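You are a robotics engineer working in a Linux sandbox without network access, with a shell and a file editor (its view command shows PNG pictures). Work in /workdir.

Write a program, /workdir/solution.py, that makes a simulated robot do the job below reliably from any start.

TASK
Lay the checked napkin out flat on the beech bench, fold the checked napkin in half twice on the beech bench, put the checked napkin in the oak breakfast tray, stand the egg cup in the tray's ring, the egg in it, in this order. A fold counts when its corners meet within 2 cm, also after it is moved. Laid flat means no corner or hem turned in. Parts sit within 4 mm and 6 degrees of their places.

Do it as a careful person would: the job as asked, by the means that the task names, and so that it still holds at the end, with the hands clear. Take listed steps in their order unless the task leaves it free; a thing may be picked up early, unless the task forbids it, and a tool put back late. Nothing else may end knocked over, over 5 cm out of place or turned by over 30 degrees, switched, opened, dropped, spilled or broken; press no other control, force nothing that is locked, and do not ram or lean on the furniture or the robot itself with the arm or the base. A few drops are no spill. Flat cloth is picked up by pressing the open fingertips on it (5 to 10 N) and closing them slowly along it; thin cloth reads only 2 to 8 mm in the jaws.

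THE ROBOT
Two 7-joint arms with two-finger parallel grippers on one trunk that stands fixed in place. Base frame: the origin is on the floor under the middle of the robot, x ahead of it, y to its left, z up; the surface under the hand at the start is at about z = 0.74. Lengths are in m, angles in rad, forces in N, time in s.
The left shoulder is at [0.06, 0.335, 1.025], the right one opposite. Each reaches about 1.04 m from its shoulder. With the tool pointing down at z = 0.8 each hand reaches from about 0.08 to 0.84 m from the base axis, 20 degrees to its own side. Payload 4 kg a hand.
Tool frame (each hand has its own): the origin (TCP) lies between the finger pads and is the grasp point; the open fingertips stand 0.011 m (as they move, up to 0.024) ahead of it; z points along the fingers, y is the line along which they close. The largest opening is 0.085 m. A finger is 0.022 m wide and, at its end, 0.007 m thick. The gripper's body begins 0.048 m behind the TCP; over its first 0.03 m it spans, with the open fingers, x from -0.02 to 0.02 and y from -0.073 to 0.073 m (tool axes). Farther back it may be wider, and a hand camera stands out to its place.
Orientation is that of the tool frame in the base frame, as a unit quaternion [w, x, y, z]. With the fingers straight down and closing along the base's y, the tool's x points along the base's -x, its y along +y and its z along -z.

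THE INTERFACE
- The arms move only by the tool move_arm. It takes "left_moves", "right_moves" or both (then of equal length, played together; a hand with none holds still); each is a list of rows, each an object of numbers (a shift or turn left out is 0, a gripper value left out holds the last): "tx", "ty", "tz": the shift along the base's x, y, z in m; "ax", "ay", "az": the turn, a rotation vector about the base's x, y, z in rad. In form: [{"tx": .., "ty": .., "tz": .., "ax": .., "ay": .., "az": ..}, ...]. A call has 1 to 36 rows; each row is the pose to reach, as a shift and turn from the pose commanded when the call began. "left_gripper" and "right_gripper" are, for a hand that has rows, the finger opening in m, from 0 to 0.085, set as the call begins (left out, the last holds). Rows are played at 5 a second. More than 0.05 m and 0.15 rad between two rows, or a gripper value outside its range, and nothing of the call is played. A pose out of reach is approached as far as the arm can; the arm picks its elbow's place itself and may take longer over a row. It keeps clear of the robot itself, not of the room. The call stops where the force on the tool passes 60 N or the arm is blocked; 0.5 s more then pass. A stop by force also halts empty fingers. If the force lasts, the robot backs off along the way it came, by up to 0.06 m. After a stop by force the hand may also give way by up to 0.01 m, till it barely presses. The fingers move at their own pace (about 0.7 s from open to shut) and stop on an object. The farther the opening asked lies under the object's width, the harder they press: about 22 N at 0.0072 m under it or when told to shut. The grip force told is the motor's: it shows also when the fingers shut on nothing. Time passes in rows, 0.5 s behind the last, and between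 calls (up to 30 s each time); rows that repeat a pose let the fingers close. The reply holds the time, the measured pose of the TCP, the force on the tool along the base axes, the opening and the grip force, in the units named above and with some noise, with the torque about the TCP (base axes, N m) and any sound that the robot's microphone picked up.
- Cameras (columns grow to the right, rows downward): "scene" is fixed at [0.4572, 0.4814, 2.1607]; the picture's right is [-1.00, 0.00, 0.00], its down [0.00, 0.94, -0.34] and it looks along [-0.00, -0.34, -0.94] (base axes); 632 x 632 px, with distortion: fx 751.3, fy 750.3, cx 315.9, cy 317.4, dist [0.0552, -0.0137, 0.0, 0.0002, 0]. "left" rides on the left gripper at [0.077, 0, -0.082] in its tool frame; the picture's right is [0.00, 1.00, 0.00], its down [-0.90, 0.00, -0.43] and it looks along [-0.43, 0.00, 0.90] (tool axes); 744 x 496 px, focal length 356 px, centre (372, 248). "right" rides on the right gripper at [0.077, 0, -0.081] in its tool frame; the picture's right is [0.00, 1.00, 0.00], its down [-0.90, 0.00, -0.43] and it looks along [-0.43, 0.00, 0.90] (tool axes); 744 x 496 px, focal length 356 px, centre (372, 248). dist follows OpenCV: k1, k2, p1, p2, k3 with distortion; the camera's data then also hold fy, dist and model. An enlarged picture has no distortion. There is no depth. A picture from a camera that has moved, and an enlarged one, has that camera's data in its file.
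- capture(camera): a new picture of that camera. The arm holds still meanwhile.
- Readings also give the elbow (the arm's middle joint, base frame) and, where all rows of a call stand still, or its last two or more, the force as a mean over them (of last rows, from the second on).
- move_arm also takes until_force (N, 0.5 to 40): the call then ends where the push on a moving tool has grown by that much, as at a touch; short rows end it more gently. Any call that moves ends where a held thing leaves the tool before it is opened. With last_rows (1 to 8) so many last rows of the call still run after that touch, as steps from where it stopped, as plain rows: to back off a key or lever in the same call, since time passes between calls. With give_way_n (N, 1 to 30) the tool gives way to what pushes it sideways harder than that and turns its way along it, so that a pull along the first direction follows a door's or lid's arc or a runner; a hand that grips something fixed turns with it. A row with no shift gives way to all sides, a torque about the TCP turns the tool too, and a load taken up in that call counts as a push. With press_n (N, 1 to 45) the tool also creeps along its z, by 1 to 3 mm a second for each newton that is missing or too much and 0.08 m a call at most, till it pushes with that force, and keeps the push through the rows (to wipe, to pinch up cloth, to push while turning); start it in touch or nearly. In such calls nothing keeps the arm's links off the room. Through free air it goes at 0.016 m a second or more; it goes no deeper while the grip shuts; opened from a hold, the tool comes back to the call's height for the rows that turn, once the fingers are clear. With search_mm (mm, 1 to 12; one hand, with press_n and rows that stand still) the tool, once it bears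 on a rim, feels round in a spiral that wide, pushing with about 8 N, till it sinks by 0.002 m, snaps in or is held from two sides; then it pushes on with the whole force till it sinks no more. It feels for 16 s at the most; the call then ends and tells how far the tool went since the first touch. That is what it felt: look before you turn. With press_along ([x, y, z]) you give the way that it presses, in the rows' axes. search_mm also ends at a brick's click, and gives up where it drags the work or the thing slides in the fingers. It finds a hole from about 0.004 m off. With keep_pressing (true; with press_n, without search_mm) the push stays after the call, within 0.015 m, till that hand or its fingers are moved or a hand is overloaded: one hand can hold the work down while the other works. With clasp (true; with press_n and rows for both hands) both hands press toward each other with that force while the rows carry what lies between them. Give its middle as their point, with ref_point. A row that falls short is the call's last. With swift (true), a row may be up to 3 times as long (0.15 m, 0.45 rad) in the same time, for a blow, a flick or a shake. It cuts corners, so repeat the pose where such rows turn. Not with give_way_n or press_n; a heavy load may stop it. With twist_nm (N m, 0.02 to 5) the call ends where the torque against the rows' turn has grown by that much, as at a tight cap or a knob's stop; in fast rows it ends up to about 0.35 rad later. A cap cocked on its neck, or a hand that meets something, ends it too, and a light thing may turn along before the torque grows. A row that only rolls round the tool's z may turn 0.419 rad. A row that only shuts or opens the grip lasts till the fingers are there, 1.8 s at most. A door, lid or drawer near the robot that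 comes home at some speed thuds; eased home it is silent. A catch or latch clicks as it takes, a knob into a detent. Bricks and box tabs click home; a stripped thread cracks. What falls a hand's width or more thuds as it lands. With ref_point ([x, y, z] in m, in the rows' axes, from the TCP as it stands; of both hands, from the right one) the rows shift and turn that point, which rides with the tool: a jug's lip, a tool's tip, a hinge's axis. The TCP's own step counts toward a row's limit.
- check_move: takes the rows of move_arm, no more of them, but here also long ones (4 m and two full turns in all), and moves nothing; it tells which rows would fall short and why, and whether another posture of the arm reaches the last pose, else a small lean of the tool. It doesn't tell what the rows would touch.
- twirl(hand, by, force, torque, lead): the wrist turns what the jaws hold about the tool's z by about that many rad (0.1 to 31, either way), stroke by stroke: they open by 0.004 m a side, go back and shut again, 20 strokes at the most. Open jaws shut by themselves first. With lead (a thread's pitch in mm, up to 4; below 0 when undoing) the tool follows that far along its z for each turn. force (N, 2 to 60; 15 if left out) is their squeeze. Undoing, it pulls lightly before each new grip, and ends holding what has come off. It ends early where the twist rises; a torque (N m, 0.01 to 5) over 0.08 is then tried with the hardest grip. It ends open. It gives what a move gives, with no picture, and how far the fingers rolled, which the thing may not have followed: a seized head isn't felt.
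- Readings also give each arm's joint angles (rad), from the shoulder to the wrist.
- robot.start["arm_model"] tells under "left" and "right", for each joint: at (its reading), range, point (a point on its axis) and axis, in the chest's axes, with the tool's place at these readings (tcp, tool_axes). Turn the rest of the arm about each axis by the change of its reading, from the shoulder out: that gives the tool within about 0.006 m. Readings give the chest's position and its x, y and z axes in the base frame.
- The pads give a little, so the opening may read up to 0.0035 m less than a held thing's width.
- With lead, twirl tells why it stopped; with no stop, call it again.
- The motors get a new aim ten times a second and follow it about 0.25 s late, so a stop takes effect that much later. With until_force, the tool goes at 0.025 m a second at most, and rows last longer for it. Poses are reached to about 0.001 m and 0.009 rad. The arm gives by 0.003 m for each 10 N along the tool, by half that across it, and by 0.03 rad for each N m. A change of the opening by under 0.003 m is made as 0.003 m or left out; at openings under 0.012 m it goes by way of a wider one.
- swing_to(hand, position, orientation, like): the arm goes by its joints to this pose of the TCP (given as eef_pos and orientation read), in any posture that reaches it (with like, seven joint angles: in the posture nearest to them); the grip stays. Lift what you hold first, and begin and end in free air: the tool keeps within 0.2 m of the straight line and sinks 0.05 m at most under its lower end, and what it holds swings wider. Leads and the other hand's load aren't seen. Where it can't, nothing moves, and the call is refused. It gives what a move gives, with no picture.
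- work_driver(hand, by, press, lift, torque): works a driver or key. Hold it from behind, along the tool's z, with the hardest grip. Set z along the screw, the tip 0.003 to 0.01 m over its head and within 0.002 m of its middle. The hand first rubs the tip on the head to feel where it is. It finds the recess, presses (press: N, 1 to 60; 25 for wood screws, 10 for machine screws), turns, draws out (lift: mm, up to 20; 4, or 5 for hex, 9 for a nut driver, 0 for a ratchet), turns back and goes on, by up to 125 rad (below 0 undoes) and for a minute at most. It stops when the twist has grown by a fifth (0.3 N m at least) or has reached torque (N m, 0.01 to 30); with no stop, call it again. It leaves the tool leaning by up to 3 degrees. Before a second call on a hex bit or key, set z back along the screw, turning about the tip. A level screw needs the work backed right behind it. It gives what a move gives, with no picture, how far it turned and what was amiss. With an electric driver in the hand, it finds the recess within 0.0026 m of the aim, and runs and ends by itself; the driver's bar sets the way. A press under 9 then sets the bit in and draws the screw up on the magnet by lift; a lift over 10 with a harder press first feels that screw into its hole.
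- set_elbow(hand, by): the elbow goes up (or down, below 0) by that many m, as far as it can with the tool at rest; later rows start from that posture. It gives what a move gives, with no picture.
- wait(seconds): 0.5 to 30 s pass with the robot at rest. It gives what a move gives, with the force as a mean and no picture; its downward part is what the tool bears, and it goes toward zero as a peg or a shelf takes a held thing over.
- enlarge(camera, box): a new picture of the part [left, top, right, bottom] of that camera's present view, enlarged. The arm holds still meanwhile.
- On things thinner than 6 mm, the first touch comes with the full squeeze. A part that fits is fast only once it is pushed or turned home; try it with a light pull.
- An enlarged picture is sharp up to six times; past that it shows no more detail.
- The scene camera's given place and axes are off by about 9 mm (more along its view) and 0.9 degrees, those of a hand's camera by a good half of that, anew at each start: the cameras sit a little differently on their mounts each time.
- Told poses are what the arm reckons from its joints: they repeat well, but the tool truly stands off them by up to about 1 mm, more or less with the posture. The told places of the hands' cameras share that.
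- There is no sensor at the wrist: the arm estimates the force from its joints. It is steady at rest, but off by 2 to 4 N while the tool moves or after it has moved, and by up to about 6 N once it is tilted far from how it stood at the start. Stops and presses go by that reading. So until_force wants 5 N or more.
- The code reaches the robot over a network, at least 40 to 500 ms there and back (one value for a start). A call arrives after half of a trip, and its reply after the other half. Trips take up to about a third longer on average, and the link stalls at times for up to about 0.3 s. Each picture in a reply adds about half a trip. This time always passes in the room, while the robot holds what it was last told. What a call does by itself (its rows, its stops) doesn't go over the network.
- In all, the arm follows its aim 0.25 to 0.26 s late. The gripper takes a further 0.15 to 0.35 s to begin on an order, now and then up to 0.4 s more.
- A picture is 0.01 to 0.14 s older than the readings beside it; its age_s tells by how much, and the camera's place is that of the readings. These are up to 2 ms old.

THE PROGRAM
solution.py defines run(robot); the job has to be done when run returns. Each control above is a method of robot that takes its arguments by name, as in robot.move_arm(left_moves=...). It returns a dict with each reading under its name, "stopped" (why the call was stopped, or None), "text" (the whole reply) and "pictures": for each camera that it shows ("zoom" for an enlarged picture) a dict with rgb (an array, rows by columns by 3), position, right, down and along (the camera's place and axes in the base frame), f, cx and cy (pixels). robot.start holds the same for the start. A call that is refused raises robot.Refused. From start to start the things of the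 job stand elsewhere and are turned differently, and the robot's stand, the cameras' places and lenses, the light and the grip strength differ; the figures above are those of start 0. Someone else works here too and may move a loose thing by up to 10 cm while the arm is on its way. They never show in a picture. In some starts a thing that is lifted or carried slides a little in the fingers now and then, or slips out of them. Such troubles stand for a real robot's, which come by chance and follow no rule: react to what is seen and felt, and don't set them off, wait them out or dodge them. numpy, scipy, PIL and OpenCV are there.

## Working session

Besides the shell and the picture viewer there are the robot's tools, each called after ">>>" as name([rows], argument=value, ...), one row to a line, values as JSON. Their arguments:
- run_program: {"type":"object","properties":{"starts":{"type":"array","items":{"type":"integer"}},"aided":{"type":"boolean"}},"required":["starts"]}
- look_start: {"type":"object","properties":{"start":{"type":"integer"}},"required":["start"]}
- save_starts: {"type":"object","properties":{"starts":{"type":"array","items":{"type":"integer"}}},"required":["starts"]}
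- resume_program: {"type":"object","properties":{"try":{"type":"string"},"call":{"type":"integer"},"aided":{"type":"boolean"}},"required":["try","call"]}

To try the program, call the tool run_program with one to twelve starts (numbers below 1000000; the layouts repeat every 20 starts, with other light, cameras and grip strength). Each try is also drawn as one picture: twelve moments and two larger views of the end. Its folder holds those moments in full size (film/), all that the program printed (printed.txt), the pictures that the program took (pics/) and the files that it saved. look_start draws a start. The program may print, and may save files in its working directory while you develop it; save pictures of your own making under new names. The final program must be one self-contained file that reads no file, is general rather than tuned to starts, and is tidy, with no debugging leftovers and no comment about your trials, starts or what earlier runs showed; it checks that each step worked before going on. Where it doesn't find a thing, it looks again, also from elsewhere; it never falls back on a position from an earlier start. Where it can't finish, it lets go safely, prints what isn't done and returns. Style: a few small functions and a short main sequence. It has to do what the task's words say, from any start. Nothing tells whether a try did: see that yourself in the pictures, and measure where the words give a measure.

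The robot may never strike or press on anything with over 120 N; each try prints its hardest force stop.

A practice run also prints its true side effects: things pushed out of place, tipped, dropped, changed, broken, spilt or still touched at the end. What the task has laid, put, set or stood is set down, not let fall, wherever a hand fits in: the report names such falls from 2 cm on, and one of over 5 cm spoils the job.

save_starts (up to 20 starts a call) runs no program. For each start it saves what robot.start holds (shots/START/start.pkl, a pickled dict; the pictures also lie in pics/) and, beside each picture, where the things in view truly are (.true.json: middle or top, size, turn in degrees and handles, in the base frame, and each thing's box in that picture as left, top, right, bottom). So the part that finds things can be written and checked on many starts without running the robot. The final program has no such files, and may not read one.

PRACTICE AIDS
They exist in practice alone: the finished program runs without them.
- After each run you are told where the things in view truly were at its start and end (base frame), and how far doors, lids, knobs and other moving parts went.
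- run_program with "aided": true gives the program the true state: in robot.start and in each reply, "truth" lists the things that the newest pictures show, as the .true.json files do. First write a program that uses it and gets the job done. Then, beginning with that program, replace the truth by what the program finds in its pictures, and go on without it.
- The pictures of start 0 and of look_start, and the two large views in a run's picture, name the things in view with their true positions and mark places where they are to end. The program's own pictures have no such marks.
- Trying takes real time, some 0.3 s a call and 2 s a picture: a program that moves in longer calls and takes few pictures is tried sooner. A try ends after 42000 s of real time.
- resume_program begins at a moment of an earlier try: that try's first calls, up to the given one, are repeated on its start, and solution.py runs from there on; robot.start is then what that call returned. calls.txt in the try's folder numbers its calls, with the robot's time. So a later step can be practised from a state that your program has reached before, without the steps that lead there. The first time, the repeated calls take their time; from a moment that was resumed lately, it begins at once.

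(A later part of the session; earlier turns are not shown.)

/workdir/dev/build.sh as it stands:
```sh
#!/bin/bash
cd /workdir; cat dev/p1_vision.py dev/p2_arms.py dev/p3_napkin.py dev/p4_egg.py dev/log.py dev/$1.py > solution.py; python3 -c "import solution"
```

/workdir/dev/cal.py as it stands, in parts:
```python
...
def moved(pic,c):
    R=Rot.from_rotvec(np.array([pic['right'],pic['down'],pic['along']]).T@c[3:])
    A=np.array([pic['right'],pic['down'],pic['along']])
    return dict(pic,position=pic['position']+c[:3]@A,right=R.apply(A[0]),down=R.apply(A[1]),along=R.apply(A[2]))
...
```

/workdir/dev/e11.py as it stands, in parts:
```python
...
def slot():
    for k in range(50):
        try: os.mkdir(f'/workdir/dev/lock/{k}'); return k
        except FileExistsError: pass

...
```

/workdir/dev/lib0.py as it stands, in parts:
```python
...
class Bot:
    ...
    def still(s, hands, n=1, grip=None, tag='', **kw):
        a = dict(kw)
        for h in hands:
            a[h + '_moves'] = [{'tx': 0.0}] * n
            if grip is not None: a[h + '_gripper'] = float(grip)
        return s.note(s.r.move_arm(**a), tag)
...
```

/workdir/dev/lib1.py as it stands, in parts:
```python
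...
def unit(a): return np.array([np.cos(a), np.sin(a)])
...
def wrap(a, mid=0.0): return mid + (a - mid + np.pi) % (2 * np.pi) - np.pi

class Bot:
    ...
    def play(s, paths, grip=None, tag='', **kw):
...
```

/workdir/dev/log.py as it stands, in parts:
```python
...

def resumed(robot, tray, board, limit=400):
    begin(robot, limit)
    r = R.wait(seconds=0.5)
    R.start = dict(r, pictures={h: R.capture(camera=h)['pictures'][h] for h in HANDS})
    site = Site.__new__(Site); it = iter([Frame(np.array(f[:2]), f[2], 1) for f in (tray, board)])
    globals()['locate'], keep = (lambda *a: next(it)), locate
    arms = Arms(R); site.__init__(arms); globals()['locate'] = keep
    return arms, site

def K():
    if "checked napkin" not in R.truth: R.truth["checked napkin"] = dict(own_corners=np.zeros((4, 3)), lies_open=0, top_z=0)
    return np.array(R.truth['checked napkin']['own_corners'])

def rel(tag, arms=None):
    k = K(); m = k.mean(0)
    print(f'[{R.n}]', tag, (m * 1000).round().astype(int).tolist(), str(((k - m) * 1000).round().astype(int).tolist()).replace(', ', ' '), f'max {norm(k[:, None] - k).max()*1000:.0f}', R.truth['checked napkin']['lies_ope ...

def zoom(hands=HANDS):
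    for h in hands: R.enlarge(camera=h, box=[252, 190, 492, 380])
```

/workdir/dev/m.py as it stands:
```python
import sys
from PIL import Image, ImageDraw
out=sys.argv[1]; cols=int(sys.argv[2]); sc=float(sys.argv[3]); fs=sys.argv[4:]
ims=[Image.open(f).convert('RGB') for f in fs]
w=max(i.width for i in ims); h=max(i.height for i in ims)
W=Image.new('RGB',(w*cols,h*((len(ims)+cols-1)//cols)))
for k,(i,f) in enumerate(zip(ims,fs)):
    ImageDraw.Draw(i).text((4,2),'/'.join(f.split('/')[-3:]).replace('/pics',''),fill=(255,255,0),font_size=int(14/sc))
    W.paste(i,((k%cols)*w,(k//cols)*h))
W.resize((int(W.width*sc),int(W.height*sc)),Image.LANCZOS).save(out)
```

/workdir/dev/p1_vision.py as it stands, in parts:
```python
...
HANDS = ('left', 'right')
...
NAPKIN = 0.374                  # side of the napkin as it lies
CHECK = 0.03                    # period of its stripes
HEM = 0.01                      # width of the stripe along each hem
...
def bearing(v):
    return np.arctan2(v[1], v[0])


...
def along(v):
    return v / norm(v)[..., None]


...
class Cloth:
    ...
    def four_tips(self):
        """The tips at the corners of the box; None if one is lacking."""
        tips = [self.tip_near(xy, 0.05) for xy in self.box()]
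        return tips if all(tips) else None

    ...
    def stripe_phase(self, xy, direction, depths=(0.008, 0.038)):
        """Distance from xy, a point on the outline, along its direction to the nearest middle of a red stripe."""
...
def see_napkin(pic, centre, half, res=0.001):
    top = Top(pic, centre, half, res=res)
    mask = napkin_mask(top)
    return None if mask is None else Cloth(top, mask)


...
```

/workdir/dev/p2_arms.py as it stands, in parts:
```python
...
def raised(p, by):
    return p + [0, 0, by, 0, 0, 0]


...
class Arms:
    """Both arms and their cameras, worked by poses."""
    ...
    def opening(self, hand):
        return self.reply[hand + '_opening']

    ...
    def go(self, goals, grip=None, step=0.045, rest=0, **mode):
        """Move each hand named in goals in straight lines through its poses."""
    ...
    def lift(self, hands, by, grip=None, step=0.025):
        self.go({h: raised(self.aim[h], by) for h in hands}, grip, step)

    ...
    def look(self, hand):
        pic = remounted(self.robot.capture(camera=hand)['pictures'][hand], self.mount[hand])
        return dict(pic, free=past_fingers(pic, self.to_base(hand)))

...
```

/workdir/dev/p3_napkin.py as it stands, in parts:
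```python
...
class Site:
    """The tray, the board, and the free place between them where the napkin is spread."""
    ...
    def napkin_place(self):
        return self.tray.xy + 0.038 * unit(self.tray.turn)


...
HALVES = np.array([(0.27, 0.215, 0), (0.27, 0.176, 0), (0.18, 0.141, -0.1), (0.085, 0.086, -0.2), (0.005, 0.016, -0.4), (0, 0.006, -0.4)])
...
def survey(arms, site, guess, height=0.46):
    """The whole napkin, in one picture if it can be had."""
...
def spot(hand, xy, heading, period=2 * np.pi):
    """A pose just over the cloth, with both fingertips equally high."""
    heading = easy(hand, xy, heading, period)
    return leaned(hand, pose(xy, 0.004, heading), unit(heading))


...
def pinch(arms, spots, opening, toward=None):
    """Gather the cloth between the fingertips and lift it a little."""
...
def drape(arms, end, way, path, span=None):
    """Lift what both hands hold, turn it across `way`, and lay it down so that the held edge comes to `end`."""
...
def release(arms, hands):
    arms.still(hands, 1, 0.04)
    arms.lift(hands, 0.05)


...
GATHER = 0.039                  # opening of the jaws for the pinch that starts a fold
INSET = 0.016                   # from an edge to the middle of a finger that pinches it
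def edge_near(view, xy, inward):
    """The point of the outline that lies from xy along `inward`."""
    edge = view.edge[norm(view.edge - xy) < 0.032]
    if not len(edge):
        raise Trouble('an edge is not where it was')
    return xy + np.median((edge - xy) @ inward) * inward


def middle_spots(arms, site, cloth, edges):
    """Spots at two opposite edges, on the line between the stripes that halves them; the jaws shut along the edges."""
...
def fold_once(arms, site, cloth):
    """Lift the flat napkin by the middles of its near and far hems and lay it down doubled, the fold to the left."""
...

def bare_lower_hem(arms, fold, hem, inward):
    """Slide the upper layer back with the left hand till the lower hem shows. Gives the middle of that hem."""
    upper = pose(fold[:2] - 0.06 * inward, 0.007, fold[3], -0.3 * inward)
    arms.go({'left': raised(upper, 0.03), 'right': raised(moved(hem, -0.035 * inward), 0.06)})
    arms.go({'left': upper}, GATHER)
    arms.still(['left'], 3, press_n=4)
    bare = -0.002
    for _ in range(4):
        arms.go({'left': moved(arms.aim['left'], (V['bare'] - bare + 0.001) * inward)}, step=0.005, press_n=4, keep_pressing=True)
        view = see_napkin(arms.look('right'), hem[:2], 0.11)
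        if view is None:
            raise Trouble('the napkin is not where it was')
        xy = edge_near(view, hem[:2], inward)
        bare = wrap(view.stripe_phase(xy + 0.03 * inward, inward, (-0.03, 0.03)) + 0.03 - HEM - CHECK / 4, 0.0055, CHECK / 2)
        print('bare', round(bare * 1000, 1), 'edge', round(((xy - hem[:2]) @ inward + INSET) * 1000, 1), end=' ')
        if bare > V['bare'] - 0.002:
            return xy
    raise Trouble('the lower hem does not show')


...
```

```bash
cd /workdir; sed -n 40,343p dev/p3_v2.py
```

```text
CURTAIN = np.array([(0.43, 0.39, -0.75), (0.425, 0.36, -0.75), (0.35, 0.315, -0.6), (0.09, 0.065, -0.1), (0.02, 0.016, 0), (0, 0.005, 0)])
HALVES = [(0.27, 0.206, 0), (0.27, 0.176, 0), (0.18, 0.141, -0.1), (0.085, 0.086, -0.2), (0.005, 0.016, -0.4), (0, 0.006, -0.4)]


def survey(arms, site, guess, height=0.46):
    """The whole napkin, in one picture if it can be had."""
    cloth = None
    for xy in (guess, None, site.middle, site.middle + (0.15, -0.35), site.tray.xy):
        if xy is None and cloth is None:
            continue
        pic = arms.look_at(cloth.centre if xy is None else xy, height)
        wide = see_napkin(pic, site.middle, 0.7, 0.003)
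        cloth = wide and see_napkin(pic, wide.centre, 0.36)
        if cloth and (cloth.whole or xy is None):
            return cloth
        height = 0.48
    if cloth is None:
        raise Trouble('the napkin is not in sight')
    return cloth


def spot(hand, xy, heading, period=2 * np.pi):
    """A pose just over the cloth, with both fingertips equally high."""
    heading = easy(hand, xy, heading, period)
    return leaned(hand, pose(xy, 0.004, heading), unit(heading))


def can_pinch(site, hand, p):
    tips = p[:2] + np.outer([-0.027, 0.027], left_of(unit(p[3])))
    return reaches(hand, p) and norm(p[4:]) < 0.5 and min(map(site.room, tips)) > 0.018


def close_look(arms, spots):
    """Bring the open hands over their spots; gives the napkin as each of them sees it from there."""
    arms.travel({h: raised(spots[h], 0.11) if h in spots else arms.aim[h] for h in HANDS})
    views = {h: see_napkin(arms.look(h), p[:2], 0.13) for h, p in spots.items()}
    if not all(views.values()):
        raise Trouble('the napkin is not where it was')
    return views


def pinch(arms, spots, opening, toward=None, rise=0.03):
    """Press the open fingertips on the cloth, shut them slowly and lift a little.

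    With `toward` (a direction for each hand), the finger on that side stays where it is and the other comes to it.
    """
    arms.travel({h: raised(p, 0.03) for h, p in spots.items()}, opening)
    arms.go(spots)
    arms.still(spots, 4, press_n=9)
    for share in (2 / 3, 1 / 3, 0):
        arms.play({h: [moved(arms.aim[h], s * opening * toward[h]) for s in (1 / 12, 1 / 6)] if toward else [arms.aim[h]] for h in spots},
                  share * opening, press_n=9)
    arms.lift(spots, rise, 0.0, 0.015)
    if not all(map(arms.holds, spots)):
        raise Trouble('a pinch took no cloth')


def drape(arms, end, way, path, span=None):
    """Lift what both hands hold, turn it across `way`, and lay it down so that the held edge comes to `end`."""
    start = dict(arms.aim)
    line, middle = start['left'][:2] - start['right'][:2], (start['left'][:2] + start['right'][:2]) / 2
    turn = wrap(bearing(abs(left_of(way))) - bearing(line))
    top = end - path[0][0] * way
    steps = [(middle + s * (top - middle), 0.03 + s ** 0.5 * (path[0][1] - 0.03), s * path[0][2], s) for s in (0.1, 0.4, 0.7)]
    steps += [(end - ahead * way, height, lean, 1) for ahead, height, lean in path]

    def poses(hand):
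        for xy, height, lean, share in steps:
            out = SIDE[hand] * unit(bearing(line) + share * turn)
            half = (norm(line) + share * ((span or norm(line)) - norm(line))) / 2
            yield pose(xy + half * out, height, start[hand][3] + share * turn, lean * way - max(0, 0.3 - 3 * half) * out)
    arms.go({h: list(poses(h))[:4] for h in HANDS}, step=0.04, rest=3)
    if not all(map(arms.holds, HANDS)):
        raise Trouble('the napkin slipped')
    arms.go({h: list(poses(h))[4:] for h in HANDS}, step=0.03)
    release(arms, HANDS)


def release(arms, hands):
    arms.still(hands, 1, 0.04)
    arms.lift(hands, 0.05)


def set_down(arms, site):
    """Bring whatever the hands still hold of the napkin down to the free place, and let go."""
    holding = [h for h in HANDS if arms.holds(h)]
    idle = [h for h in HANDS if h not in holding]
    if idle:
        arms.lift(idle, 0.05, OPEN)
        arms.travel({h: parked(h) for h in idle})
    if holding and max(arms.aim[h][2] for h in holding) < BENCH + 0.045:
        arms.go({h: pose(arms.aim[h], 0.012, arms.aim[h][3], arms.aim[h][4:]) for h in holding})
    elif holding:
        shift = site.middle - np.mean([arms.aim[h][:2] for h in holding], 0)
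        arms.go({h: [raised(arms.aim[h], 0.06), pose(arms.aim[h][:2] + shift, arms.aim[h][2] - BENCH + 0.06, arms.aim[h][3]),
                     pose(arms.aim[h][:2] + shift + (0.1, 0), 0.03, arms.aim[h][3])] for h in holding})
    if holding:
        release(arms, holding)


# ---------------------------------------------------------------- spreading the napkin

def corner_spot(tip):
    inward = along(tip.back + tip.ahead)
    return spot('right', tip.xy + 0.037 * inward, bearing(inward), np.pi), bearing(-inward)


def open_out(arms, site, cloth):
    """Hang the napkin by a corner, draw it out on the bench, take it near its tail too, and lay it out as a triangle."""
    tips = [t for t in cloth.tips if can_pinch(site, 'right', corner_spot(t)[0])]
    if not tips:
        return fetch(arms, site, cloth)
    p, outward = corner_spot(max(tips, key=lambda t: cloth.promise(t) - 6 * norm(t.xy - (site.near, site.y))))
    arms.travel({'left': parked('left'), 'right': raised(p, 0.11)})
    pinch(arms, {'right': p}, 0.045)
    heading = min((-np.pi / 2, np.pi / 2), key=lambda a: abs(wrap(a + np.pi / 2 - p[3] + outward)))
    x, y = site.past_board + 0.145, min(site.y + 0.115, 0.1)
    arms.go({'right': [raised(p, 0.16), pose((x, y), 0.5, heading, (0.4, 0.45))]}, rest=2)
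    arms.go({'right': [pose((x, y - 0.06), 0.43, heading, (0.3, 0.35)), pose((x + 0.02, y - 0.5), 0.06, heading)]}, step=0.04)
    pinch(arms, {'left': tail_spot(arms, (x - 0.03, y - 0.08))}, 0.05)
    span = norm(arms.aim['left'][:2] - arms.aim['right'][:2]) - 0.005
    drape(arms, np.array([site.near + 0.355, site.y - 0.115]), unit(0), TRIANGLE, span)


def tail_spot(arms, near):
    """A spot on the far edge of the drawn-out napkin, a hand's width from its tail."""
    arms.travel({'left': above(near, 0.32)})
    view = see_napkin(arms.look('left'), near, 0.25)
    if view is None or not arms.holds('right'):
        raise Trouble('the napkin slipped')
    i = np.argmax(norm(view.edge - arms.aim['right'][:2])) - 105
    edge = view.piece(i - 20, i + 21)
    way = along(edge[-1] - edge[0])
    return spot('left', edge.mean(0) + 0.003 * left_of(way), bearing(way), np.pi)


def fetch(arms, site, cloth):
    """Draw the napkin by its body to the free place, where its corners can be had."""
    inside = cloth.top.xy(np.argwhere(shrink(cloth.mask, 15))[::200])
    options = [(h, spot(h, xy, 0, np.pi)) for h in HANDS for xy in inside]
    options = [(h, p) for h, p in options if can_pinch(site, h, p) or reaches(h, p) and depth_in(TRAY, site.tray, p[:2]) > 0.06]
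    if not options:
        raise Trouble('the napkin is out of reach')
    hand, p = max(options, key=lambda o: site.room(o[1][:2]) - 2 * norm(o[1][:2] - cloth.centre) - norm(o[1][4:]))
    arms.travel({h: raised(p, 0.11) if h == hand else parked(h) for h in HANDS})
    arms.go({hand: raised(p, 0.04)}, 0.06)
    arms.go({hand: p}, until_force=8)
    pinch(arms, {hand: arms.aim[hand]}, 0.06)
    arms.lift([hand], 0.25, step=0.045)
    set_down(arms, site)


Hold = namedtuple('Hold', 'spots way shift full merit')


def hem_holds(site, cloth):
    """The ways in which both hands can take a hem near its ends, the jaws shutting along it."""
    for hem in cloth.hems():
        length = norm(hem.ends[1] - hem.ends[0])
        places = [(xy + 0.034 * sense * way + 0.016 * left_of(way), left_of(way))
                  for xy, way, sense in zip(hem.ends, hem.ways, (hem.sense, -hem.sense))]
        for side in (1, -1):
            (left, inward), (right, _) = places[::side]
            line = left - right
            spots = {h: spot(h, xy, wrap(bearing(across), bearing(line) - np.pi / 2, np.pi)) for h, (xy, across) in zip(HANDS, places[::side])}
            if line[1] > -0.04 and all(can_pinch(site, h, p) for h, p in spots.items()):
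                full = length > 0.335
                yield Hold(spots, np.sign(inward @ left_of(line)), side * max(0, NAPKIN - length) / 2, full,
                           hem.clean + 2 * full + 10 * min(length, 0.36) + line[1])


def hang_flat(arms, site, hold):
    """Lift the napkin by a hem and lay it down like a curtain, the same face up."""
    line = hold.spots['left'][:2] - hold.spots['right'][:2]
    pinch(arms, hold.spots, 0.04, {h: -SIDE[h] * along(line) for h in HANDS})
    end = site.middle + (hold.way * (NAPKIN / 2 - 0.015), hold.shift)
    drape(arms, end, np.array([hold.way, 0]), CURTAIN * [1, 1, hold.way < 0], norm(line) - 0.04)


def smoothing_strokes(site, cloth):
    """For a napkin that lies nearly flat: strokes that draw its two worst corners out to where they belong."""
    tips = cloth.four_tips()
    if not tips or cloth.area < 0.9 * NAPKIN ** 2:
        return None
    a, b, c, d = max((tips, tips[2:] + tips[:2]), key=lambda t: t[2].match + t[3].match + 20 * norm(t[2].xy - t[3].xy))
    if min(c.match, d.match) < 0.62 or norm(c.xy - d.xy) < 0.97 * NAPKIN:
        return None
    way = along(d.xy - c.xy)
    strokes = {}
    for hand, (tip, mate, inward) in zip(HANDS, sorted([(a, d, -way), (b, c, way)], key=lambda t: -t[0].xy[1])):
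        start = tip.xy + 0.014 * (inward - left_of(way))
        end = mate.xy + (NAPKIN - 0.009) * left_of(way) + 0.01 * inward
        strokes[hand] = [spot(hand, xy, bearing(way), np.pi) for xy in (start, end)]
        if norm(end - start) > 0.06 or min(site.room(start), site.room(end)) < 0.014:
            return None
    return strokes


def smooth(arms, strokes):
    arms.travel({h: raised(s[0], 0.03) for h, s in strokes.items()}, 0.0)
    arms.go({h: s[0] for h, s in strokes.items()})
    arms.still(strokes, 3, press_n=4)
    arms.go({h: arms.aim[h] + np.r_[(s[1] - s[0])[:2], 0, 0, 0, 0] for h, s in strokes.items()}, step=0.01, press_n=4)
    arms.lift(strokes, 0.05)


def lies_flat(cloth):
    tips = cloth.four_tips()
    if not tips or min(t.match for t in tips) < 0.55:
        return False
    xy = np.array([t.xy for t in tips])
    return (abs(norm(xy - np.roll(xy, 1, 0)) / NAPKIN - 1).max() < 0.03 and abs(norm(xy[0] - xy[2]) - norm(xy[1] - xy[3])) < 0.014
            and min(cloth.hem_match(a, b) for a, b in zip(tips, tips[1:] + tips[:1])) > 0.3)


def spread(arms, site, cloth, steps):
    """One more step toward a flat napkin; `steps` names those before it, and this one is added."""
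    strokes = smoothing_strokes(site, cloth)
    hold = max(hem_holds(site, cloth), key=lambda h: h.merit, default=None)
    hung = [step for step in steps if step != 'smooth']
    if strokes and steps[-2:] != ['smooth'] * 2:
        steps.append('smooth')
        smooth(arms, strokes)
    elif hold and (hold.full or hung[-2:] != ['part hem'] * 2) and (len(hung) < 5 or 'corner' in hung[-5:]):
        steps.append('hem' if hold.full else 'part hem')
        hang_flat(arms, site, hold)
    else:
        steps.append('corner')
        open_out(arms, site, cloth)


# ---------------------------------------------------------------- folding the napkin

GATHER = 0.039                  # opening of the jaws for the pinch that starts a fold
INSET = 0.016                   # from an edge to the middle of a finger that pinches it
COVER = 0.011


def trued(view, p, to_red, inset, depths=(0.008, 0.038)):
    """The spot p at an edge, set by a close view: `inset` from the edge, and `to_red` beside a red stripe's middle."""
    inward = -unit(p[3])
    edge = view.edge[norm(view.edge - p[:2]) < 0.032]
    if not len(edge):
        raise Trouble('an edge is not where it was')
    xy, way = p[:2] + np.median((edge - p[:2]) @ inward) * inward, -left_of(inward)
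    return np.r_[xy + view.stripe_phase(xy + to_red, way, depths) * way + inset * inward, p[2:]]


def middle_spots(arms, site, cloth, edges):
    """Spots at two opposite edges, on the line between the stripes that halves them; the jaws shut along the edges.

    Also gives the step from that line to the middle of the red stripe beside it.
    """
    spots, reds = {}, {}
    for hand, (a, b) in edges.items():
        way, middle = along(b.xy - a.xy), (a.xy + b.xy) / 2
        spots[hand] = spot(hand, middle + INSET * left_of(way), bearing(-left_of(way)))
        reds[hand] = cloth.stripe_phase(middle, way) * way
        if not can_pinch(site, hand, spots[hand]):
            raise Trouble('the napkin lies out of reach')
    to_red = CHECK / 4 * np.sign((reds['left'] + reds['right']) @ way) * way
    apart = max(0, 0.3 - 1.5 * norm(spots['left'][:2] - spots['right'][:2]))
    spots = {h: moved(p, reds[h] - to_red) - np.r_[0, 0, 0, 0, apart * unit(p[3])] for h, p in spots.items()}
    return {h: trued(view, spots[h], to_red, INSET) for h, view in close_look(arms, spots).items()}, to_red


def fold_once(arms, site, cloth):
    """Lift the flat napkin by the middles of two hems and lay it down doubled, the fold at the far side."""
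    near_left, near_right, far_right, far_left = cloth.four_tips()
    pinch(arms, middle_spots(arms, site, cloth, {'left': (far_left, near_left), 'right': (near_right, far_right)})[0], GATHER)
    drape(arms, np.array([site.napkin_place()[0] + NAPKIN / 4, site.y]), unit(0), HALVES)


def fold_again(arms, site, cloth):
    """Lift the doubled napkin by the middles of its fold and of its lower hem, and lay it down doubled again.

    A pinch at the open side takes only the upper layer, so the left hand first draws that one back.
    """
    near_left, near_right, far_right, far_left = cloth.four_tips()
    spots, to_red = middle_spots(arms, site, cloth, {'left': (far_right, far_left), 'right': (near_left, near_right)})
    fold, hem = spots['left'], spots['right']
    inward = along(fold[:2] - hem[:2])
    upper = pose(fold[:2] - 0.06 * inward, 0.006, fold[3], -0.25 * inward)
    arms.go({'left': raised(upper, 0.11), 'right': moved(arms.aim['right'], -0.04 * inward)})
    pinch(arms, {'left': upper}, 0.029)
    arms.go({'left': raised(moved(upper, 0.015 * inward), 0.041)}, step=0.02, rest=1)
    view = see_napkin(arms.look('right'), hem[:2], 0.13)
    if view is None:
        raise Trouble('the napkin is not where it was')
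    lower_hem = trued(view, np.r_[hem[:4], -0.03 * inward], to_red, COVER - 0.011, (0.003, 0.015))
    pinch(arms, {'right': lower_hem}, GATHER, rise=0.004)
    arms.go({'left': moved(upper, 0.005 * inward)}, step=0.02)
    arms.still(['left'], 1, GATHER)
    pinch(arms, {'left': fold}, GATHER, rise=0.004)
    arms.lift(HANDS, 0.026, step=0.015)
    drape(arms, np.array([site.napkin_place()[0], min(site.y + 0.15, 0.24)]), unit(np.pi / 2), HALVES)


def lies_folded(cloth, length, slack):
    """Whether the napkin fills a rectangle half its side deep and `length` wide, with at most `slack` sticking out."""
    box = cloth.box()
    sides = norm(box[[1, 3]] - box[0])
    excess = sides - (length, NAPKIN / 2)
    return cloth.whole and excess.max() < slack and excess.min() > -0.012 and cloth.area > 0.92 * sides.prod()
```

```bash
cd /workdir; ls runs | tr '\n' ' ' | cut -c1-2500; echo; grep -H -E "FOLD|fold 2|peeled|lower |^back|^up" runs/0[3-6]*/printed.txt | sed 's/runs\///; s/\/printed.txt//; s/, / /g' | cut -c1-200 | tail -70
```

```text
002_start0 003_start0 003_start4 003_start9 004_start1 004_start14 004_start15 004_start19 004_start3 004_start7 005_start0 005_start14 005_start17 005_start4 005_start7 005_start9 006_start0 006_start1 006_start14 006_start17 006_start19 006_start2 006_start3 006_start9 007_start0 008_start0 009_start0 010_start0 011_start0 012_start14 013_start14 014_start14 015_start14 016_start14 017_start14 018_start14 019_start14 020_start14 021_start14 022_start14 023_start14 024_start14 025_start14 026_start14 027_start0 027_start1 027_start12 027_start14 027_start17 027_start19 027_start2 027_start3 027_start4 027_start5 027_start7 027_start9 028_start14 029_start14 030_start14 031_start14 032_start14 033_start14 034_start14 035_start20 035_start21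 035_start22 035_start23 035_start24 035_start25 035_start27 035_start29 035_start32 035_start34 035_start37 035_start39 036_start14 037_start14 038_start14 039_start14 040_start14 041_start14 042_start14 043_start14 044_start14 045_start14 046_start14 047_start14 048_start14 049_start14 050_start14 051_start14 052_start14 053_start14 054_start14 055_start14 056_start14 057_start14 058_start14 059_start14 060_start14 061_start14 062_start40 062_start41 062_start43 062_start44 062_start47 062_start49 062_start51 062_start59 063_start40 063_start42 063_start44 063_start45 063_start46 063_start47 063_start48 063_start50 063_start52 063_start53 063_start58 063_start59 064_start60 064_start61 064_start62 064_start63 064_start64 064_start65 064_start66 064_start67 064_start68 064_start69 064_start70 064_start71 065_start100 065_start101 065_start102 065_start110 065_start114 065_start80 065_start81 065_start82 065_start87 065_start89 065_start90 065_start94 

047_start14:up [[18 7] [12 -7] [11 -7] [18 8]] [(0.0046 0.7901) (0.0021 0.7911)]
047_start14:[26] fold 2 [375 32 747] [[-29 -10 2] [-46 40 2] [21 -6 -6] [54 -24 4]] max 119 0.26 0.784 
048_start14:up [[13 10] [2 -19] [-3 -22] [13 10]] [(0.0046 0.7889) (0.0024 0.7902)]
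048_start14:[26] fold 2 [327 57 746] [[9 -34 3] [-19 33 1] [-19 26 0] [30 -25 -6]] max 76 0.28 0.772 
049_start14:up [[3 38] [1 -36] [6 -24] [8 30]] [0.0028 0.0032]
049_start14:[28] fold 2 [355 22 746] [[-9 3 4] [-5 22 2] [8 -13 -6] [7 -13 -2]] max 38 0.26 0.773 
050_start14:up [[4 38] [3 -37] [7 -25] [8 29]] [0.0024 0.0032]
050_start14:[28] fold 2 [361 23 748] [[-10 3 9] [-2 24 1] [5 -13 -7] [6 -15 -2]] max 40 0.26 0.77 
051_start14:up [[-14 40] [-3 -35] [0 -27] [-3 29]] [0.0028 0.0024]
051_start14:[28] fold 2 [397 23 749] [[-59 9 0] [-48 41 -6] [59 -11 -8] [49 -38 15]] max 127 0.28 0.771 
052_start14:up [[-4 23] [-3 -20] [-3 -19] [-4 24]] [0.0046 0.0028]
052_start14:[43] fold 2 [345 19 747] [[1 -8 4] [-5 23 2] [4 -5 -6] [1 -11 -1]] max 35 0.26 0.767 
053_start14:up [[1 18] [-5 -18] [4 -10] [0 18]] [0.0046 0.0018]
053_start14:[43] fold 2 [416 9 744] [[-57 -1 6] [-47 18 -2] [50 32 -3] [54 -48 -3]] max 121 0.28 0.78 
054_start14:up [[7 23] [3 -21] [2 -20] [6 22]] [0.0021 0.0032]
054_start14:[34] fold 2 [357 12 745] [[1 -1 8] [8 9 -4] [-4 -3 -4] [-4 -4 2]] max 19 0.26 0.762 
055_start14:up [[1 23] [0 -20] [8 -7] [10 12]] [(0.0021 13.9) (0.0024 2.9)] 0.782
055_start14:[35] fold 2 [392 -14 746] [[-37 23 7] [-32 29 1] [11 -19 -5] [59 -34 -5]] max 112 0.31 0.77 
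056_start14:up [[-4 23] [1 -19] [7 -7] [7 9]] [(0.0021 9.8) (0.0018 28.1)] 0.781
056_start14:[35] fold 2 [415 5 744] [[-66 6 6] [-44 15 -1] [31 41 -2] [79 -62 -3]] max 160 0.31 0.775 
057_start14:up [[56 22] [58 -21] [63 -10] [57 20]] [(0.0028 27.7) (0.0021 23.6)] 0.783
057_start14:[31] fold 2 [401 -7 746] [[-51 16 5] [-51 32 2] [66 -21 -5] [37 -28 -3]] max 129 0.28 0.773 
058_start14:up [[58 21] [56 -21] [56 -18] [59 20]] [(0.0038 7.6) (0.0024 3.8)] 0.783
058_start14:[24] fold 2 [408 -1 746] [[-57 8 5] [-57 26 2] [79 7 -5] [36 -42 -4]] max 138 0.29 0.769 
059_start14:up [[6 13] [2 -12] [2 -13] [3 14]] [(0.0046 3.8) (0.0021 7.2)] 0.782
059_start14:[36] fold 2 [407 -6 745] [[-50 14 7] [-41 17 1] [31 6 -4] [60 -36 -4]] max 121 0.29 0.772 
061_start14:peeled [[6 32] [9 -27] [6 -2] [8 5]] [(0.0021 12.2) (0.0851 0.1)] 0.794
061_start14:lower [[-3 48] [0 -42] [-6 -16] [-4 20]] [(0.0021 11.7) (0.0024 6.0)] 0.794
061_start14:back [[-4 46] [-6 -41] [-13 -17] [-3 20]] [(0.0388 0.1) (0.0024 5.9)] 0.777
061_start14:up [[6 47] [5 -45] [1 -21] [10 23]] [(0.0035 4.3) (0.0024 5.9)] 0.796
061_start14:[45] fold 2 [370 16 748] [[10 -10 5] [-6 24 0] [-3 -8 -5] [-2 -8 2]] max 37 0.26 0.758 
064_start60:[119] t=271 seen 0.99 m0.82 [369 375 372 374] h0.89 | 0.99 [363 368 373 367] 0.751 [135] t=306 seen 0.50   FOLD 1 box [383. 191.] fill 0.96 at [ 0.556 -0.024] pairs [1 5 369 370 374 375] 
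064_start60:[171] t=373 seen 0.26   FOLD 2 box [194. 200.] fill 0.94 at [0.564 0.055] pairs [13 15 16 24 28 33] [[-9 11 0] [19 -7 -3] [-9 -4 -3] [-2 -1 7]]
064_start60:[185] t=395 seen 0.29   FOLD 3 box [217. 216.] fill 0.85 at [0.536 0.305] pairs [13 27 30 50 50 75] [[-21 38 0] [22 -23 -4] [-5 -9 -4] [3 -6 6]]
064_start61:[78] t=200 seen 0.99 m0.74 [371 365 371 375] h0.79 | 1.0 [365 371 376 373] 0.747 [94] t=238 seen 0.50   FOLD 1 box [379. 189.] fill 0.98 at [0.548 0.08 ] pairs [1 3 372 373 375 376] 
064_start61:[132] t=317 seen 0.28   FOLD 2 box [217. 229.] fill 0.80 at [0.544 0.159] pairs [1 17 73 74 89 89] [[-32 24 0] [28 -18 0] [37 -32 0] [-32 25 0]]
064_start62:[51] t=126 seen 0.98 m0.79 [379 373 369 364] h0.84 | 0.99 [374 377 365 372] 0.747 [67] t=164 seen 0.50   FOLD 1 box [377. 191.] fill 0.97 at [0.452 0.015] pairs [2 4 373 374 377 378] 
064_start62:[103] t=234 seen 0.25   FOLD 2 box [199. 191.] fill 0.94 at [0.453 0.126] pairs [4 4 5 5 8 8] [[1 1 2] [1 2 -2] [3 -1 -2] [-3 -2 3]]
064_start62:[115] t=265 seen 0.25   FOLD 3 box [193. 191.] fill 0.95 at [0.454 0.124] pairs [4 4 5 5 8 8] [[1 1 2] [1 2 -2] [3 -1 -2] [-3 -2 3]]
064_start68:[77] t=173 seen 0.99 m0.80 [369 372 375 373] h0.90 | 0.99 [367 370 370 371] 0.755 [93] t=207 seen 0.51   FOLD 1 box [387. 192.] fill 0.95 at [0.448 0.03 ] pairs [8 9 372 372 375 375] 
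064_start68:[129] t=269 seen 0.26   FOLD 2 box [193. 204.] fill 0.94 at [0.445 0.127] pairs [3 14 15 15 26 27] [[-12 11 -5] [-5 0 3] [7 -6 0] [9 -5 2]]
064_start68:[141] t=297 seen 0.26   FOLD 3 box [191. 203.] fill 0.93 at [0.445 0.126] pairs [4 13 14 15 24 26] [[-11 10 -5] [-5 0 3] [7 -5 0] [9 -5 3]]
064_start69:[86] t=207 seen 1.00 m0.73 [374 367 374 371] h0.78 | 1.0 [371 369 372 374] 0.747 [102] t=247 seen 0.50   FOLD 1 box [390. 190.] fill 0.95 at [ 0.496 -0.074] pairs [2 5 372 372 375 375] 
064_start69:[138] t=323 seen 0.28   FOLD 2 box [212. 217.] fill 0.85 at [ 0.477 -0.012] pairs [9 19 47 49 55 55] [[18 -22 1] [-6 26 0] [-22 16 0] [10 -20 0]]
064_start70:[64] t=155 seen 1.00 m0.84 [370 375 376 375] h0.89 | 1.0 [374 370 375 377] 0.746 [80] t=193 seen 0.51   FOLD 1 box [379. 193.] fill 0.97 at [0.556 0.035] pairs [1 7 373 374 377 378] 
064_start70:[116] t=267 seen 0.27   FOLD 2 box [209. 200.] fill 0.89 at [0.561 0.12 ] pairs [9 11 13 26 28 36] [[-3 1 4] [-1 7 -2] [16 -15 -2] [-12 8 -2]]
065_start100:[100] t=224 seen 0.99 m0.81 [369 378 375 374] h0.78 | 1.0 [377 370 375 374] 0.745 [116] t=258 seen 0.51   FOLD 1 box [384. 192.] fill 0.96 at [0.519 0.019] pairs [5 9] [[-191 -1 1] [-186 
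065_start100:[151] t=305 seen 0.49   FOLD 1 box [369. 192.] fill 0.96 at [0.52  0.037] pairs [7 15] [[-181 -1 3] [-183 4 -1] [186 5 -1] [177 -7 -1]] 0.756
065_start100:bare 0.4 edge 4.9 bare 0.3 edge 10.2 bare 3.2 edge 14.3 bare 4.0 edge 17.3 TROUBLE the lower hem does not show
065_start100:[171] t=331 seen 0.48   FOLD 1 box [379. 202.] fill 0.88 at [0.518 0.055] pairs [6 15] [[-170 1 2] [-172 6 -1] [176 1 -1] [165 -9 -1]] 0.757
065_start114:[61] t=151 seen 0.99 m0.76 [379 373 375 372] h0.74 | 1.0 [366 372 374 376] 0.75 [77] t=186 seen 0.51   FOLD 1 box [379. 192.] fill 0.97 at [0.506 0.071] pairs [4 5] [[-185 -2 0] [-190 -2 
065_start114:bare -0.4 edge 6.3 bare 0.4 edge 13.3 bare 0.5 edge 19.6 bare 1.9 edge 25.5 TROUBLE the lower hem does not show
065_start114:[95] t=210 seen 0.50   FOLD 1 box [380. 192.] fill 0.96 at [0.507 0.093] pairs [3 5] [[-179 3 1] [-184 3 -1] [181 -2 0] [182 -5 1]] 0.75
065_start114:[125] t=257 seen 0.27   FOLD 2 box [197. 200.] fill 0.94 at [0.458 0.079] pairs [27] [[-17 -8 2] [7 3 -4] [8 3 -1] [2 1 2]] 0.767
065_start114:[143] t=289 seen 0.29   FOLD 3 box [209. 209.] fill 0.92 at [0.453 0.384] pairs [33] [[-14 -10 -1] [11 11 -7] [10 6 7] [-5 -7 0]] 0.772
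065_start114:[161] t=321 seen 0.34   FOLD 4 box [206. 331.] fill 0.70 at [0.468 0.135] pairs [2 75] [[-3 -131 2] [-33 124 -3] [39 139 -3] [-2 -132 4]] 0.774
065_start80:[97] t=228 seen 0.99 m0.63 [372 363 371 374] h0.80 | 0.98 [374 365 364 370] 0.753 [115] t=268 seen 0.50   FOLD 1 box [381. 191.] fill 0.97 at [0.524 0.018] pairs [6 13] [[-185 -5 0] [-187 
065_start80:bare 0.7 edge 5.7 bare 1.3 edge 11.4 bare 1.3 edge 18.5 bare 1.0 edge 25.7 TROUBLE the lower hem does not show
065_start80:[133] t=292 seen 0.50   FOLD 1 box [381. 193.] fill 0.95 at [0.522 0.042] pairs [6 13] [[-180 -9 0] [-182 -3 0] [178 1 3] [186 10 -3]] 0.756
065_start80:bare 0.3 edge 5.7 bare -0.0 edge 13.9 bare -0.2 edge 21.7 bare 2.8 edge 27.2 TROUBLE the lower hem does not show
065_start80:[153] t=320 seen 0.50   FOLD 1 box [380. 194.] fill 0.95 at [0.519 0.069] pairs [7 13] [[-180 -2 0] [-182 5 0] [176 -5 3] [185 3 -3]] 0.756
065_start80:bare 0.5 edge 6.7 bare -0.2 edge 14.2 bare 1.2 edge 21.4 bare -0.1 edge 29.4 TROUBLE the lower hem does not show
065_start80:[173] t=348 seen 0.48   FOLD 1 box [380. 193.] fill 0.92 at [0.518 0.096] pairs [7 13] [[-178 1 0] [-181 7 0] [176 -9 3] [184 0 -3]] 0.756
065_start89:[81] t=206 seen 0.99 m0.77 [379 373 371 369] h0.82 | 0.99 [372 377 372 374] 0.747 [99] t=246 seen 0.50   FOLD 1 box [381. 191.] fill 0.97 at [ 0.504 -0.046] pairs [3 6] [[-184 1 2] [-188 4
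065_start89:bare -0.4 edge 4.1 bare -0.3 edge 11.5 bare -0.2 edge 19.6 bare -0.1 edge 27.5 TROUBLE the lower hem does not show
065_start89:[117] t=273 seen 0.50   FOLD 1 box [380. 191.] fill 0.96 at [ 0.506 -0.016] pairs [4 6] [[-180 -1 2] [-185 1 -1] [180 0 -1] [183 -1 1]] 0.752
065_start89:bare -0.0 edge 2.6 bare -0.7 edge 9.4 bare -0.2 edge 17.0 bare -0.2 edge 24.5 TROUBLE the lower hem does not show
065_start89:[135] t=301 seen 0.50   FOLD 1 box [380. 192.] fill 0.96 at [0.506 0.014] pairs [5 6] [[-180 -2 2] [-185 0 -1] [180 2 -1] [184 1 1]] 0.752
065_start89:bare 0.3 edge 3.5 bare -0.3 edge 10.5 bare -0.2 edge 16.5 bare 0.5 edge 23.5 TROUBLE the lower hem does not show
065_start89:[155] t=332 seen 0.49   FOLD 1 box [381. 190.] fill 0.95 at [0.509 0.044] pairs [5 6] [[-180 -2 2] [-185 0 -1] [180 2 -1] [184 1 1]] 0.752
```

```bash
cd /workdir; for r in 049 050 052 054 060 061; do grep -H -E "variant|drape|fold 2" runs/${r}*/printed.txt | sed 's/runs\///; s/_start14\/printed.txt//; s/, / /g' | cut -c1-200; done; grep -E "NAPKIN|drape" runs/064_start68/log.txt | cut -c1-110 | tail -22
```

```text
049:variant 0
049:[21] drape [357 -90 783] [[-10 -13 7] [-7 17 16] [8 -1 -13] [8 -3 -11]] max 37 0.06 0.976 [0.0028 0.0032]
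049:[23] drape [355 22 747] [[-9 3 4] [-5 22 2] [8 -13 -6] [7 -13 -1]] max 38 0.24 0.774 [0.0028 0.0032]
049:[26] drape [355 22 746] [[-9 3 4] [-5 22 2] [8 -13 -6] [7 -13 -2]] max 38 0.26 0.773 [0.0399 0.0399]
049:[28] fold 2 [355 22 746] [[-9 3 4] [-5 22 2] [8 -13 -6] [7 -13 -2]] max 38 0.26 0.773 
050:variant 1
050:[21] drape [360 -90 783] [[-11 -8 8] [-3 2 13] [5 4 -10] [9 2 -11]] max 29 0.05 0.975 [0.0024 0.0032]
050:[23] drape [361 23 748] [[-10 3 9] [-2 24 1] [5 -13 -7] [6 -15 -2]] max 40 0.25 0.772 [0.0024 0.0032]
050:[26] drape [361 23 748] [[-10 3 9] [-2 24 1] [5 -13 -7] [6 -15 -2]] max 40 0.26 0.77 [0.0403 0.0403]
050:[28] fold 2 [361 23 748] [[-10 3 9] [-2 24 1] [5 -13 -7] [6 -15 -2]] max 40 0.26 0.77 
052:variant 0 0.004 0.039 0.2 0.011
052:[38] drape [350 -95 777] [[0 -16 -2] [-4 16 15] [3 6 -8] [2 -6 -7]] max 36 0.06 0.961 [0.0046 0.0028]
052:[43] fold 2 [345 19 747] [[1 -8 4] [-5 23 2] [4 -5 -6] [1 -11 -1]] max 35 0.26 0.767 
054:variant 0 (0.011 0.075 0.2 0.013)
054:[29] drape [357 -96 774] [[4 -11 0] [8 6 7] [-7 6 -3] [-5 1 -3]] max 20 0.08 0.964 [0.0021 0.0032]
054:[34] fold 2 [357 12 745] [[1 -1 8] [8 9 -4] [-4 -3 -4] [-4 -4 2]] max 19 0.26 0.762 
060:variant 1 (0.06 0.034 0.018 7 0.25 0.001)
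061:variant 0 (0.06 0.045 0.015 0.01 -0.03)
061:[40] drape [369 -101 779] [[7 -12 -3] [-1 10 17] [-4 6 -8] [-1 -5 -6]] max 31 0.07 0.973 [0.0035 0.0024]
061:[45] fold 2 [370 16 748] [[10 -10 5] [-6 24 0] [-3 -8 -5] [-2 -8 2]] max 37 0.26 0.758 
      NAPKIN [[371, 158, 750], [369, 160, 741], [374, -110, 741], [376, -106, 747]] 0.36 0.813
[124] fold_again>drape>go t=256.6 real=2024 {'left_moves': 11, 'right_moves': 11}  l [0.5131, -0.0932, 0.969] 
      NAPKIN [[350, -75, 812], [348, -96, 811], [364, -115, 807], [368, -120, 810]] 0.06 0.991
[125] fold_again>drape>go t=260.2 real=2080 {'left_moves': 14, 'right_moves': 14}  l [0.5127, 0.1848, 0.7697] 
      NAPKIN [[343, 52, 741], [349, 41, 748], [361, 36, 746], [363, 36, 747]] 0.22 0.788
[126] drape>release>still t=261.8 real=2103 {'left_moves': 1, 'right_moves': 1, 'left_gripper': 0.04, 'right_g
      NAPKIN [[343, 52, 741], [350, 41, 749], [362, 35, 746], [364, 36, 748]] 0.24 0.781
      NAPKIN [[343, 52, 741], [350, 41, 749], [362, 35, 746], [364, 36, 748]] 0.26 0.758
      NAPKIN [[343, 52, 741], [350, 41, 749], [362, 35, 746], [364, 36, 748]] 0.26 0.758
      NAPKIN [[343, 52, 741], [350, 41, 749], [362, 35, 746], [364, 36, 748]] 0.26 0.758
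      NAPKIN [[343, 52, 741], [350, 41, 749], [362, 35, 746], [364, 36, 748]] 0.26 0.758
      NAPKIN [[343, 52, 741], [350, 41, 749], [362, 35, 746], [364, 36, 748]] 0.26 0.758
      NAPKIN [[343, 52, 741], [350, 41, 749], [362, 35, 746], [364, 36, 748]] 0.26 0.758
      NAPKIN [[343, 52, 741], [350, 41, 749], [362, 35, 746], [364, 36, 748]] 0.26 0.756
      NAPKIN [[343, 52, 741], [350, 41, 749], [362, 35, 746], [364, 36, 748]] 0.26 0.757
      NAPKIN [[343, 52, 741], [350, 41, 749], [362, 36, 746], [364, 36, 748]] 0.26 0.755
      NAPKIN [[343, 52, 741], [349, 42, 749], [361, 37, 746], [363, 37, 749]] 0.26 0.754
      NAPKIN [[343, 52, 741], [349, 42, 749], [361, 37, 746], [363, 37, 749]] 0.26 0.756
      NAPKIN [[343, 52, 741], [349, 42, 749], [361, 37, 746], [363, 37, 749]] 0.26 0.756
      NAPKIN [[343, 52, 741], [349, 42, 749], [361, 37, 746], [363, 37, 749]] 0.26 0.756
      NAPKIN [[343, 52, 741], [349, 42, 749], [361, 37, 746], [363, 37, 749]] 0.26 0.756
      NAPKIN [[343, 52, 741], [349, 42, 749], [361, 37, 746], [363, 37, 749]] 0.26 0.756
```

```bash
cd /workdir; cat > dev/x11.py <<'EOF'

def tell(tag, arms, K0):
    print(f'[{R.n}]', tag, str(((K() - K0)[:, :2] * 1000).round().astype(int).tolist()).replace(', ', ' '), [arms.opening(h) for h in HANDS], R.truth['checked napkin']['top_z'])

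def bareness(arms, hem, inward):
    view = see_napkin(arms.look('right'), hem[:2], 0.11)
    xy = edge_near(view, hem[:2], inward)
    bare = wrap(view.stripe_phase(xy + 0.03 * inward, inward, (-0.03, 0.03)) + 0.03 - HEM - CHECK / 4, 0.0055, CHECK / 2)
    print('   bare', round(bare * 1000, 1), 'edge', round(((xy - hem[:2]) @ inward + INSET) * 1000, 1), end=' ')
    return xy, bare

def slide_jaw(arms, hand, to, toward, force=9, **k):
    """one finger (on the side `toward`) stays, the other moves"""
    by = arms.grip[hand] - to
    arms.play({hand: [moved(arms.aim[hand], s * by / 2 * toward) for s in (0.3, 1, 1)]}, to, press_n=force, **k)

def run(robot):
    arms, site = resumed(robot, (0.403, 0.373, -0.007), (0.309, -0.287, -0.147)); k = slot()
    cloth = see_napkin(arms.look('left'), (0.46, 0.03), 0.3)
    nl, nr, fr, fl = cloth.four_tips(); K0 = K(); rel('start')
    spots = middle_spots(arms, site, cloth, {'left': (fr, fl), 'right': (nl, nr)})
    C, H = spots['left'], spots['right']; inward = along(C[:2] - H[:2])
    crease = C[:2] + INSET * inward
    arms.go({'right': raised(moved(H, -0.035 * inward), 0.06)})
    bareness(arms, H, inward); print()
    for outer, o, force in [(0.003, 0.05, 6), (-0.035, 0.04, 6), (-0.035, 0.055, 9)]:
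        G = spot('left', crease + (outer - o / 2) * inward, bearing(inward) + np.pi / 2, np.pi)
        arms.go({'left': raised(G, 0.05)}, o); arms.go({'left': G}); arms.still(['left'], 4, press_n=force)
        print('variant', outer, o, force)
        for by in (0.008, 0.016):
            slide_jaw(arms, 'left', o - by, inward, force, keep_pressing=True)
            bareness(arms, H, inward); tell(f'by {by}', arms, K0)
        zoom()
        for by in (0.008, 0):
            slide_jaw(arms, 'left', o - by, inward, force)
        arms.lift(['left'], 0.05)
        bareness(arms, H, inward); tell('back', arms, K0)
EOF
dev/build.sh x11
```

```text
(no output)
```

>>> resume_program(try="036_start14", call=68, aided=true)

```text
refused: try: one of 065_start94, 065_start101, 065_start114, 065_start80, 065_start89, 065_start90, 065_start82, 065_start81, 065_start100, 065_start102, 065_start87, 065_start110
```

```bash
cd /workdir; python3 - <<'EOF'
import re
s=open('dev/log.py').read()
s=s.replace("""def resumed(robot, tray, board, limit=400):""","""def resumed(robot, tray=None, board=None, limit=400):""")
s=s.replace("""    site = Site.__new__(Site); it =""","""    if tray is None:
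        arms = Arms(R); site = Site(arms); print('site', [tuple(np.r_[f.xy, f.turn].round(3).tolist()) for f in (site.tray, site.board)]); return arms, site
    site = Site.__new__(Site); it =""")
open('dev/log.py','w').write(s)
s=open('dev/p3_napkin.py').read()
a=s.index('def fold_once'); b=s.index('def bare_lower_hem')
s=s[:a]+'''def fold_once(arms, site, cloth):
    """Lift the flat napkin by the middles of two hems and lay it down doubled, the fold at the far side."""
    near_left, near_right, far_right, far_left = cloth.four_tips()
    pinch(arms, middle_spots(arms, site, cloth, {'left': (far_left, near_left), 'right': (near_right, far_right)}), GATHER)
    drape(arms, np.array([site.napkin_place()[0] + NAPKIN / 4, site.y]), unit(0), HALVES)
    release(arms, HANDS)


'''+s[b:]
open('dev/p3_napkin.py','w').write(s)
s=open('dev/x11.py').read()
s=s.replace("""    arms, site = resumed(robot, (0.403, 0.373, -0.007), (0.309, -0.287, -0.147)); k = slot()
    cloth = see_napkin(arms.look('left'), (0.46, 0.03), 0.3)
""","""    arms, site = resumed(robot)
    fold_once(arms, site, survey(arms, site, site.middle)); print()
    cloth = survey(arms, site, (site.napkin_place()[0], site.y), 0.36); print()
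""")
open('dev/x11.py','w').write(s)
EOF
dev/build.sh x11; sed -n 58,64p runs/065_start114/calls.txt
```

```text
58 145.1 s move_arm
59 146.4 s move_arm
60 150.7 s move_arm
61 150.8 s capture
62 155.3 s move_arm
63 155.5 s capture
64 155.8 s capture
```

>>> resume_program(try="065_start114", call=61, aided=true)

```text
start 114: the program ran to its end; ended at 245 s after 69 calls; force stops 0; side effects: none; picture: runs/066_start114/film.png
truly, at the start (base frame, m): checked napkin middle [0.579, -0.349, 0.758], its own corners [[0.608, -0.276, 0.745], [0.68, -0.346, 0.743], [0.608, -0.473, 0.741], [0.411, -0.302, 0.741]], 30% lying open; beech bench top [0.585, 0.19, 0.74], turned -90.0 degrees; oak breakfast tray top [0.443, 0.37, 0.746], turned -90.0 degrees; egg cup middle [0.299, -0.333, 0.771], turned -8.0 degrees; boiled egg middle [0.312, -0.244, 0.777], turned -8.0 degrees; egg board middle [0.305, -0.288, 0.752], turned -8.0 degrees; oak breakfast tray middle [0.405, 0.37, 0.751], turned -90.0 degrees
truly, at the end (base frame, m): checked napkin middle [0.46, 0.03, 0.741], its own corners [[0.371, -0.155, 0.742], [0.372, 0.218, 0.743], [0.372, 0.215, 0.742], [0.371, -0.158, 0.741]], 52% lying open; beech bench top [0.585, 0.19, 0.74], turned -90.0 degrees; oak breakfast tray top [0.443, 0.37, 0.746], turned -90.0 degrees; egg cup middle [0.299, -0.333, 0.771], turned -8.0 degrees; boiled egg middle [0.312, -0.244, 0.777], turned -8.0 degrees; egg board middle [0.305, -0.288, 0.752], turned -8.0 degrees; oak breakfast tray middle [0.405, 0.37, 0.751], turned -90.0 degrees
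site [(0.398, 0.372, 0.0), (0.302, -0.287, -0.14)]
[9] t=163 seen 0.99 m0.73 [380 373 376 372] h0.70 | 1.0 [366 372 374 376] 0.75 
[25] t=199 seen 0.50 
[25] start [359, 31, 742] [[0 -187 -1] [-2 191 1] [0 186 0] [1 -190 -1]] max 381 0.51 0.746 
   bare 0.5 edge -0.0 
variant 0.003 0.05 6
   bare 0.7 edge 4.7 [35] by 0.008 [[2 2] [2 -4] [1 -3] [1 2]] [0.0428, 0.0853] 0.75
   bare 0.5 edge 13.7 [37] by 0.016 [[8 4] [9 -6] [8 -5] [7 4]] [0.0335, 0.0853] 0.754
   bare 0.7 edge 9.5 [43] back [[9 0] [10 -1] [9 0] [8 0]] [0.05, 0.0853] 0.747
variant -0.035 0.04 6
   bare 2.3 edge 18.6 [48] by 0.008 [[10 4] [10 -7] [10 -5] [8 5]] [0.032, 0.0853] 0.752
   bare 1.7 edge 24.4 [50] by 0.016 [[10 8] [10 -9] [10 -7] [9 8]] [0.022, 0.0853] 0.757
   bare 0.2 edge 13.6 [56] back [[11 0] [12 -2] [11 -1] [10 1]] [0.04, 0.0853] 0.747
variant -0.035 0.055 9
   bare 2.1 edge 20.6 [61] by 0.008 [[11 3] [12 -7] [11 -5] [10 3]] [0.0473, 0.0853] 0.753
   bare 1.5 edge 29.1 [63] by 0.016 [[11 7] [13 -11] [13 -8] [10 7]] [0.038, 0.0853] 0.757
   bare 0.7 edge 17.0 [69] back [[12 1] [15 -4] [13 -2] [11 1]] [0.0553, 0.0853] 0.747
```

```bash
cd /workdir; ls runs/066_start114/pics | grep png | tr '\n' ' '; D=runs/066_start114/pics; python3 dev/m.py /tmp/a.png 3 0.55 $(ls $D/*zoom.png | tail -2) $(ls $D/*_right.png | tail -2)
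```

```text
084_left.png 086_left.png 087_right.png 089_left.png 092_right.png 094_left.png 097_left.png 098_right.png 113_left.png 116_left.png 117_right.png 119_right.png 124_right.png 126_right.png 127_zoom.png 128_zoom.png 133_right.png 138_right.png 141_right.png 142_zoom.png 143_zoom.png 147_right.png 152_right.png 154_right.png 155_zoom.png 156_zoom.png 161_right.png 
```

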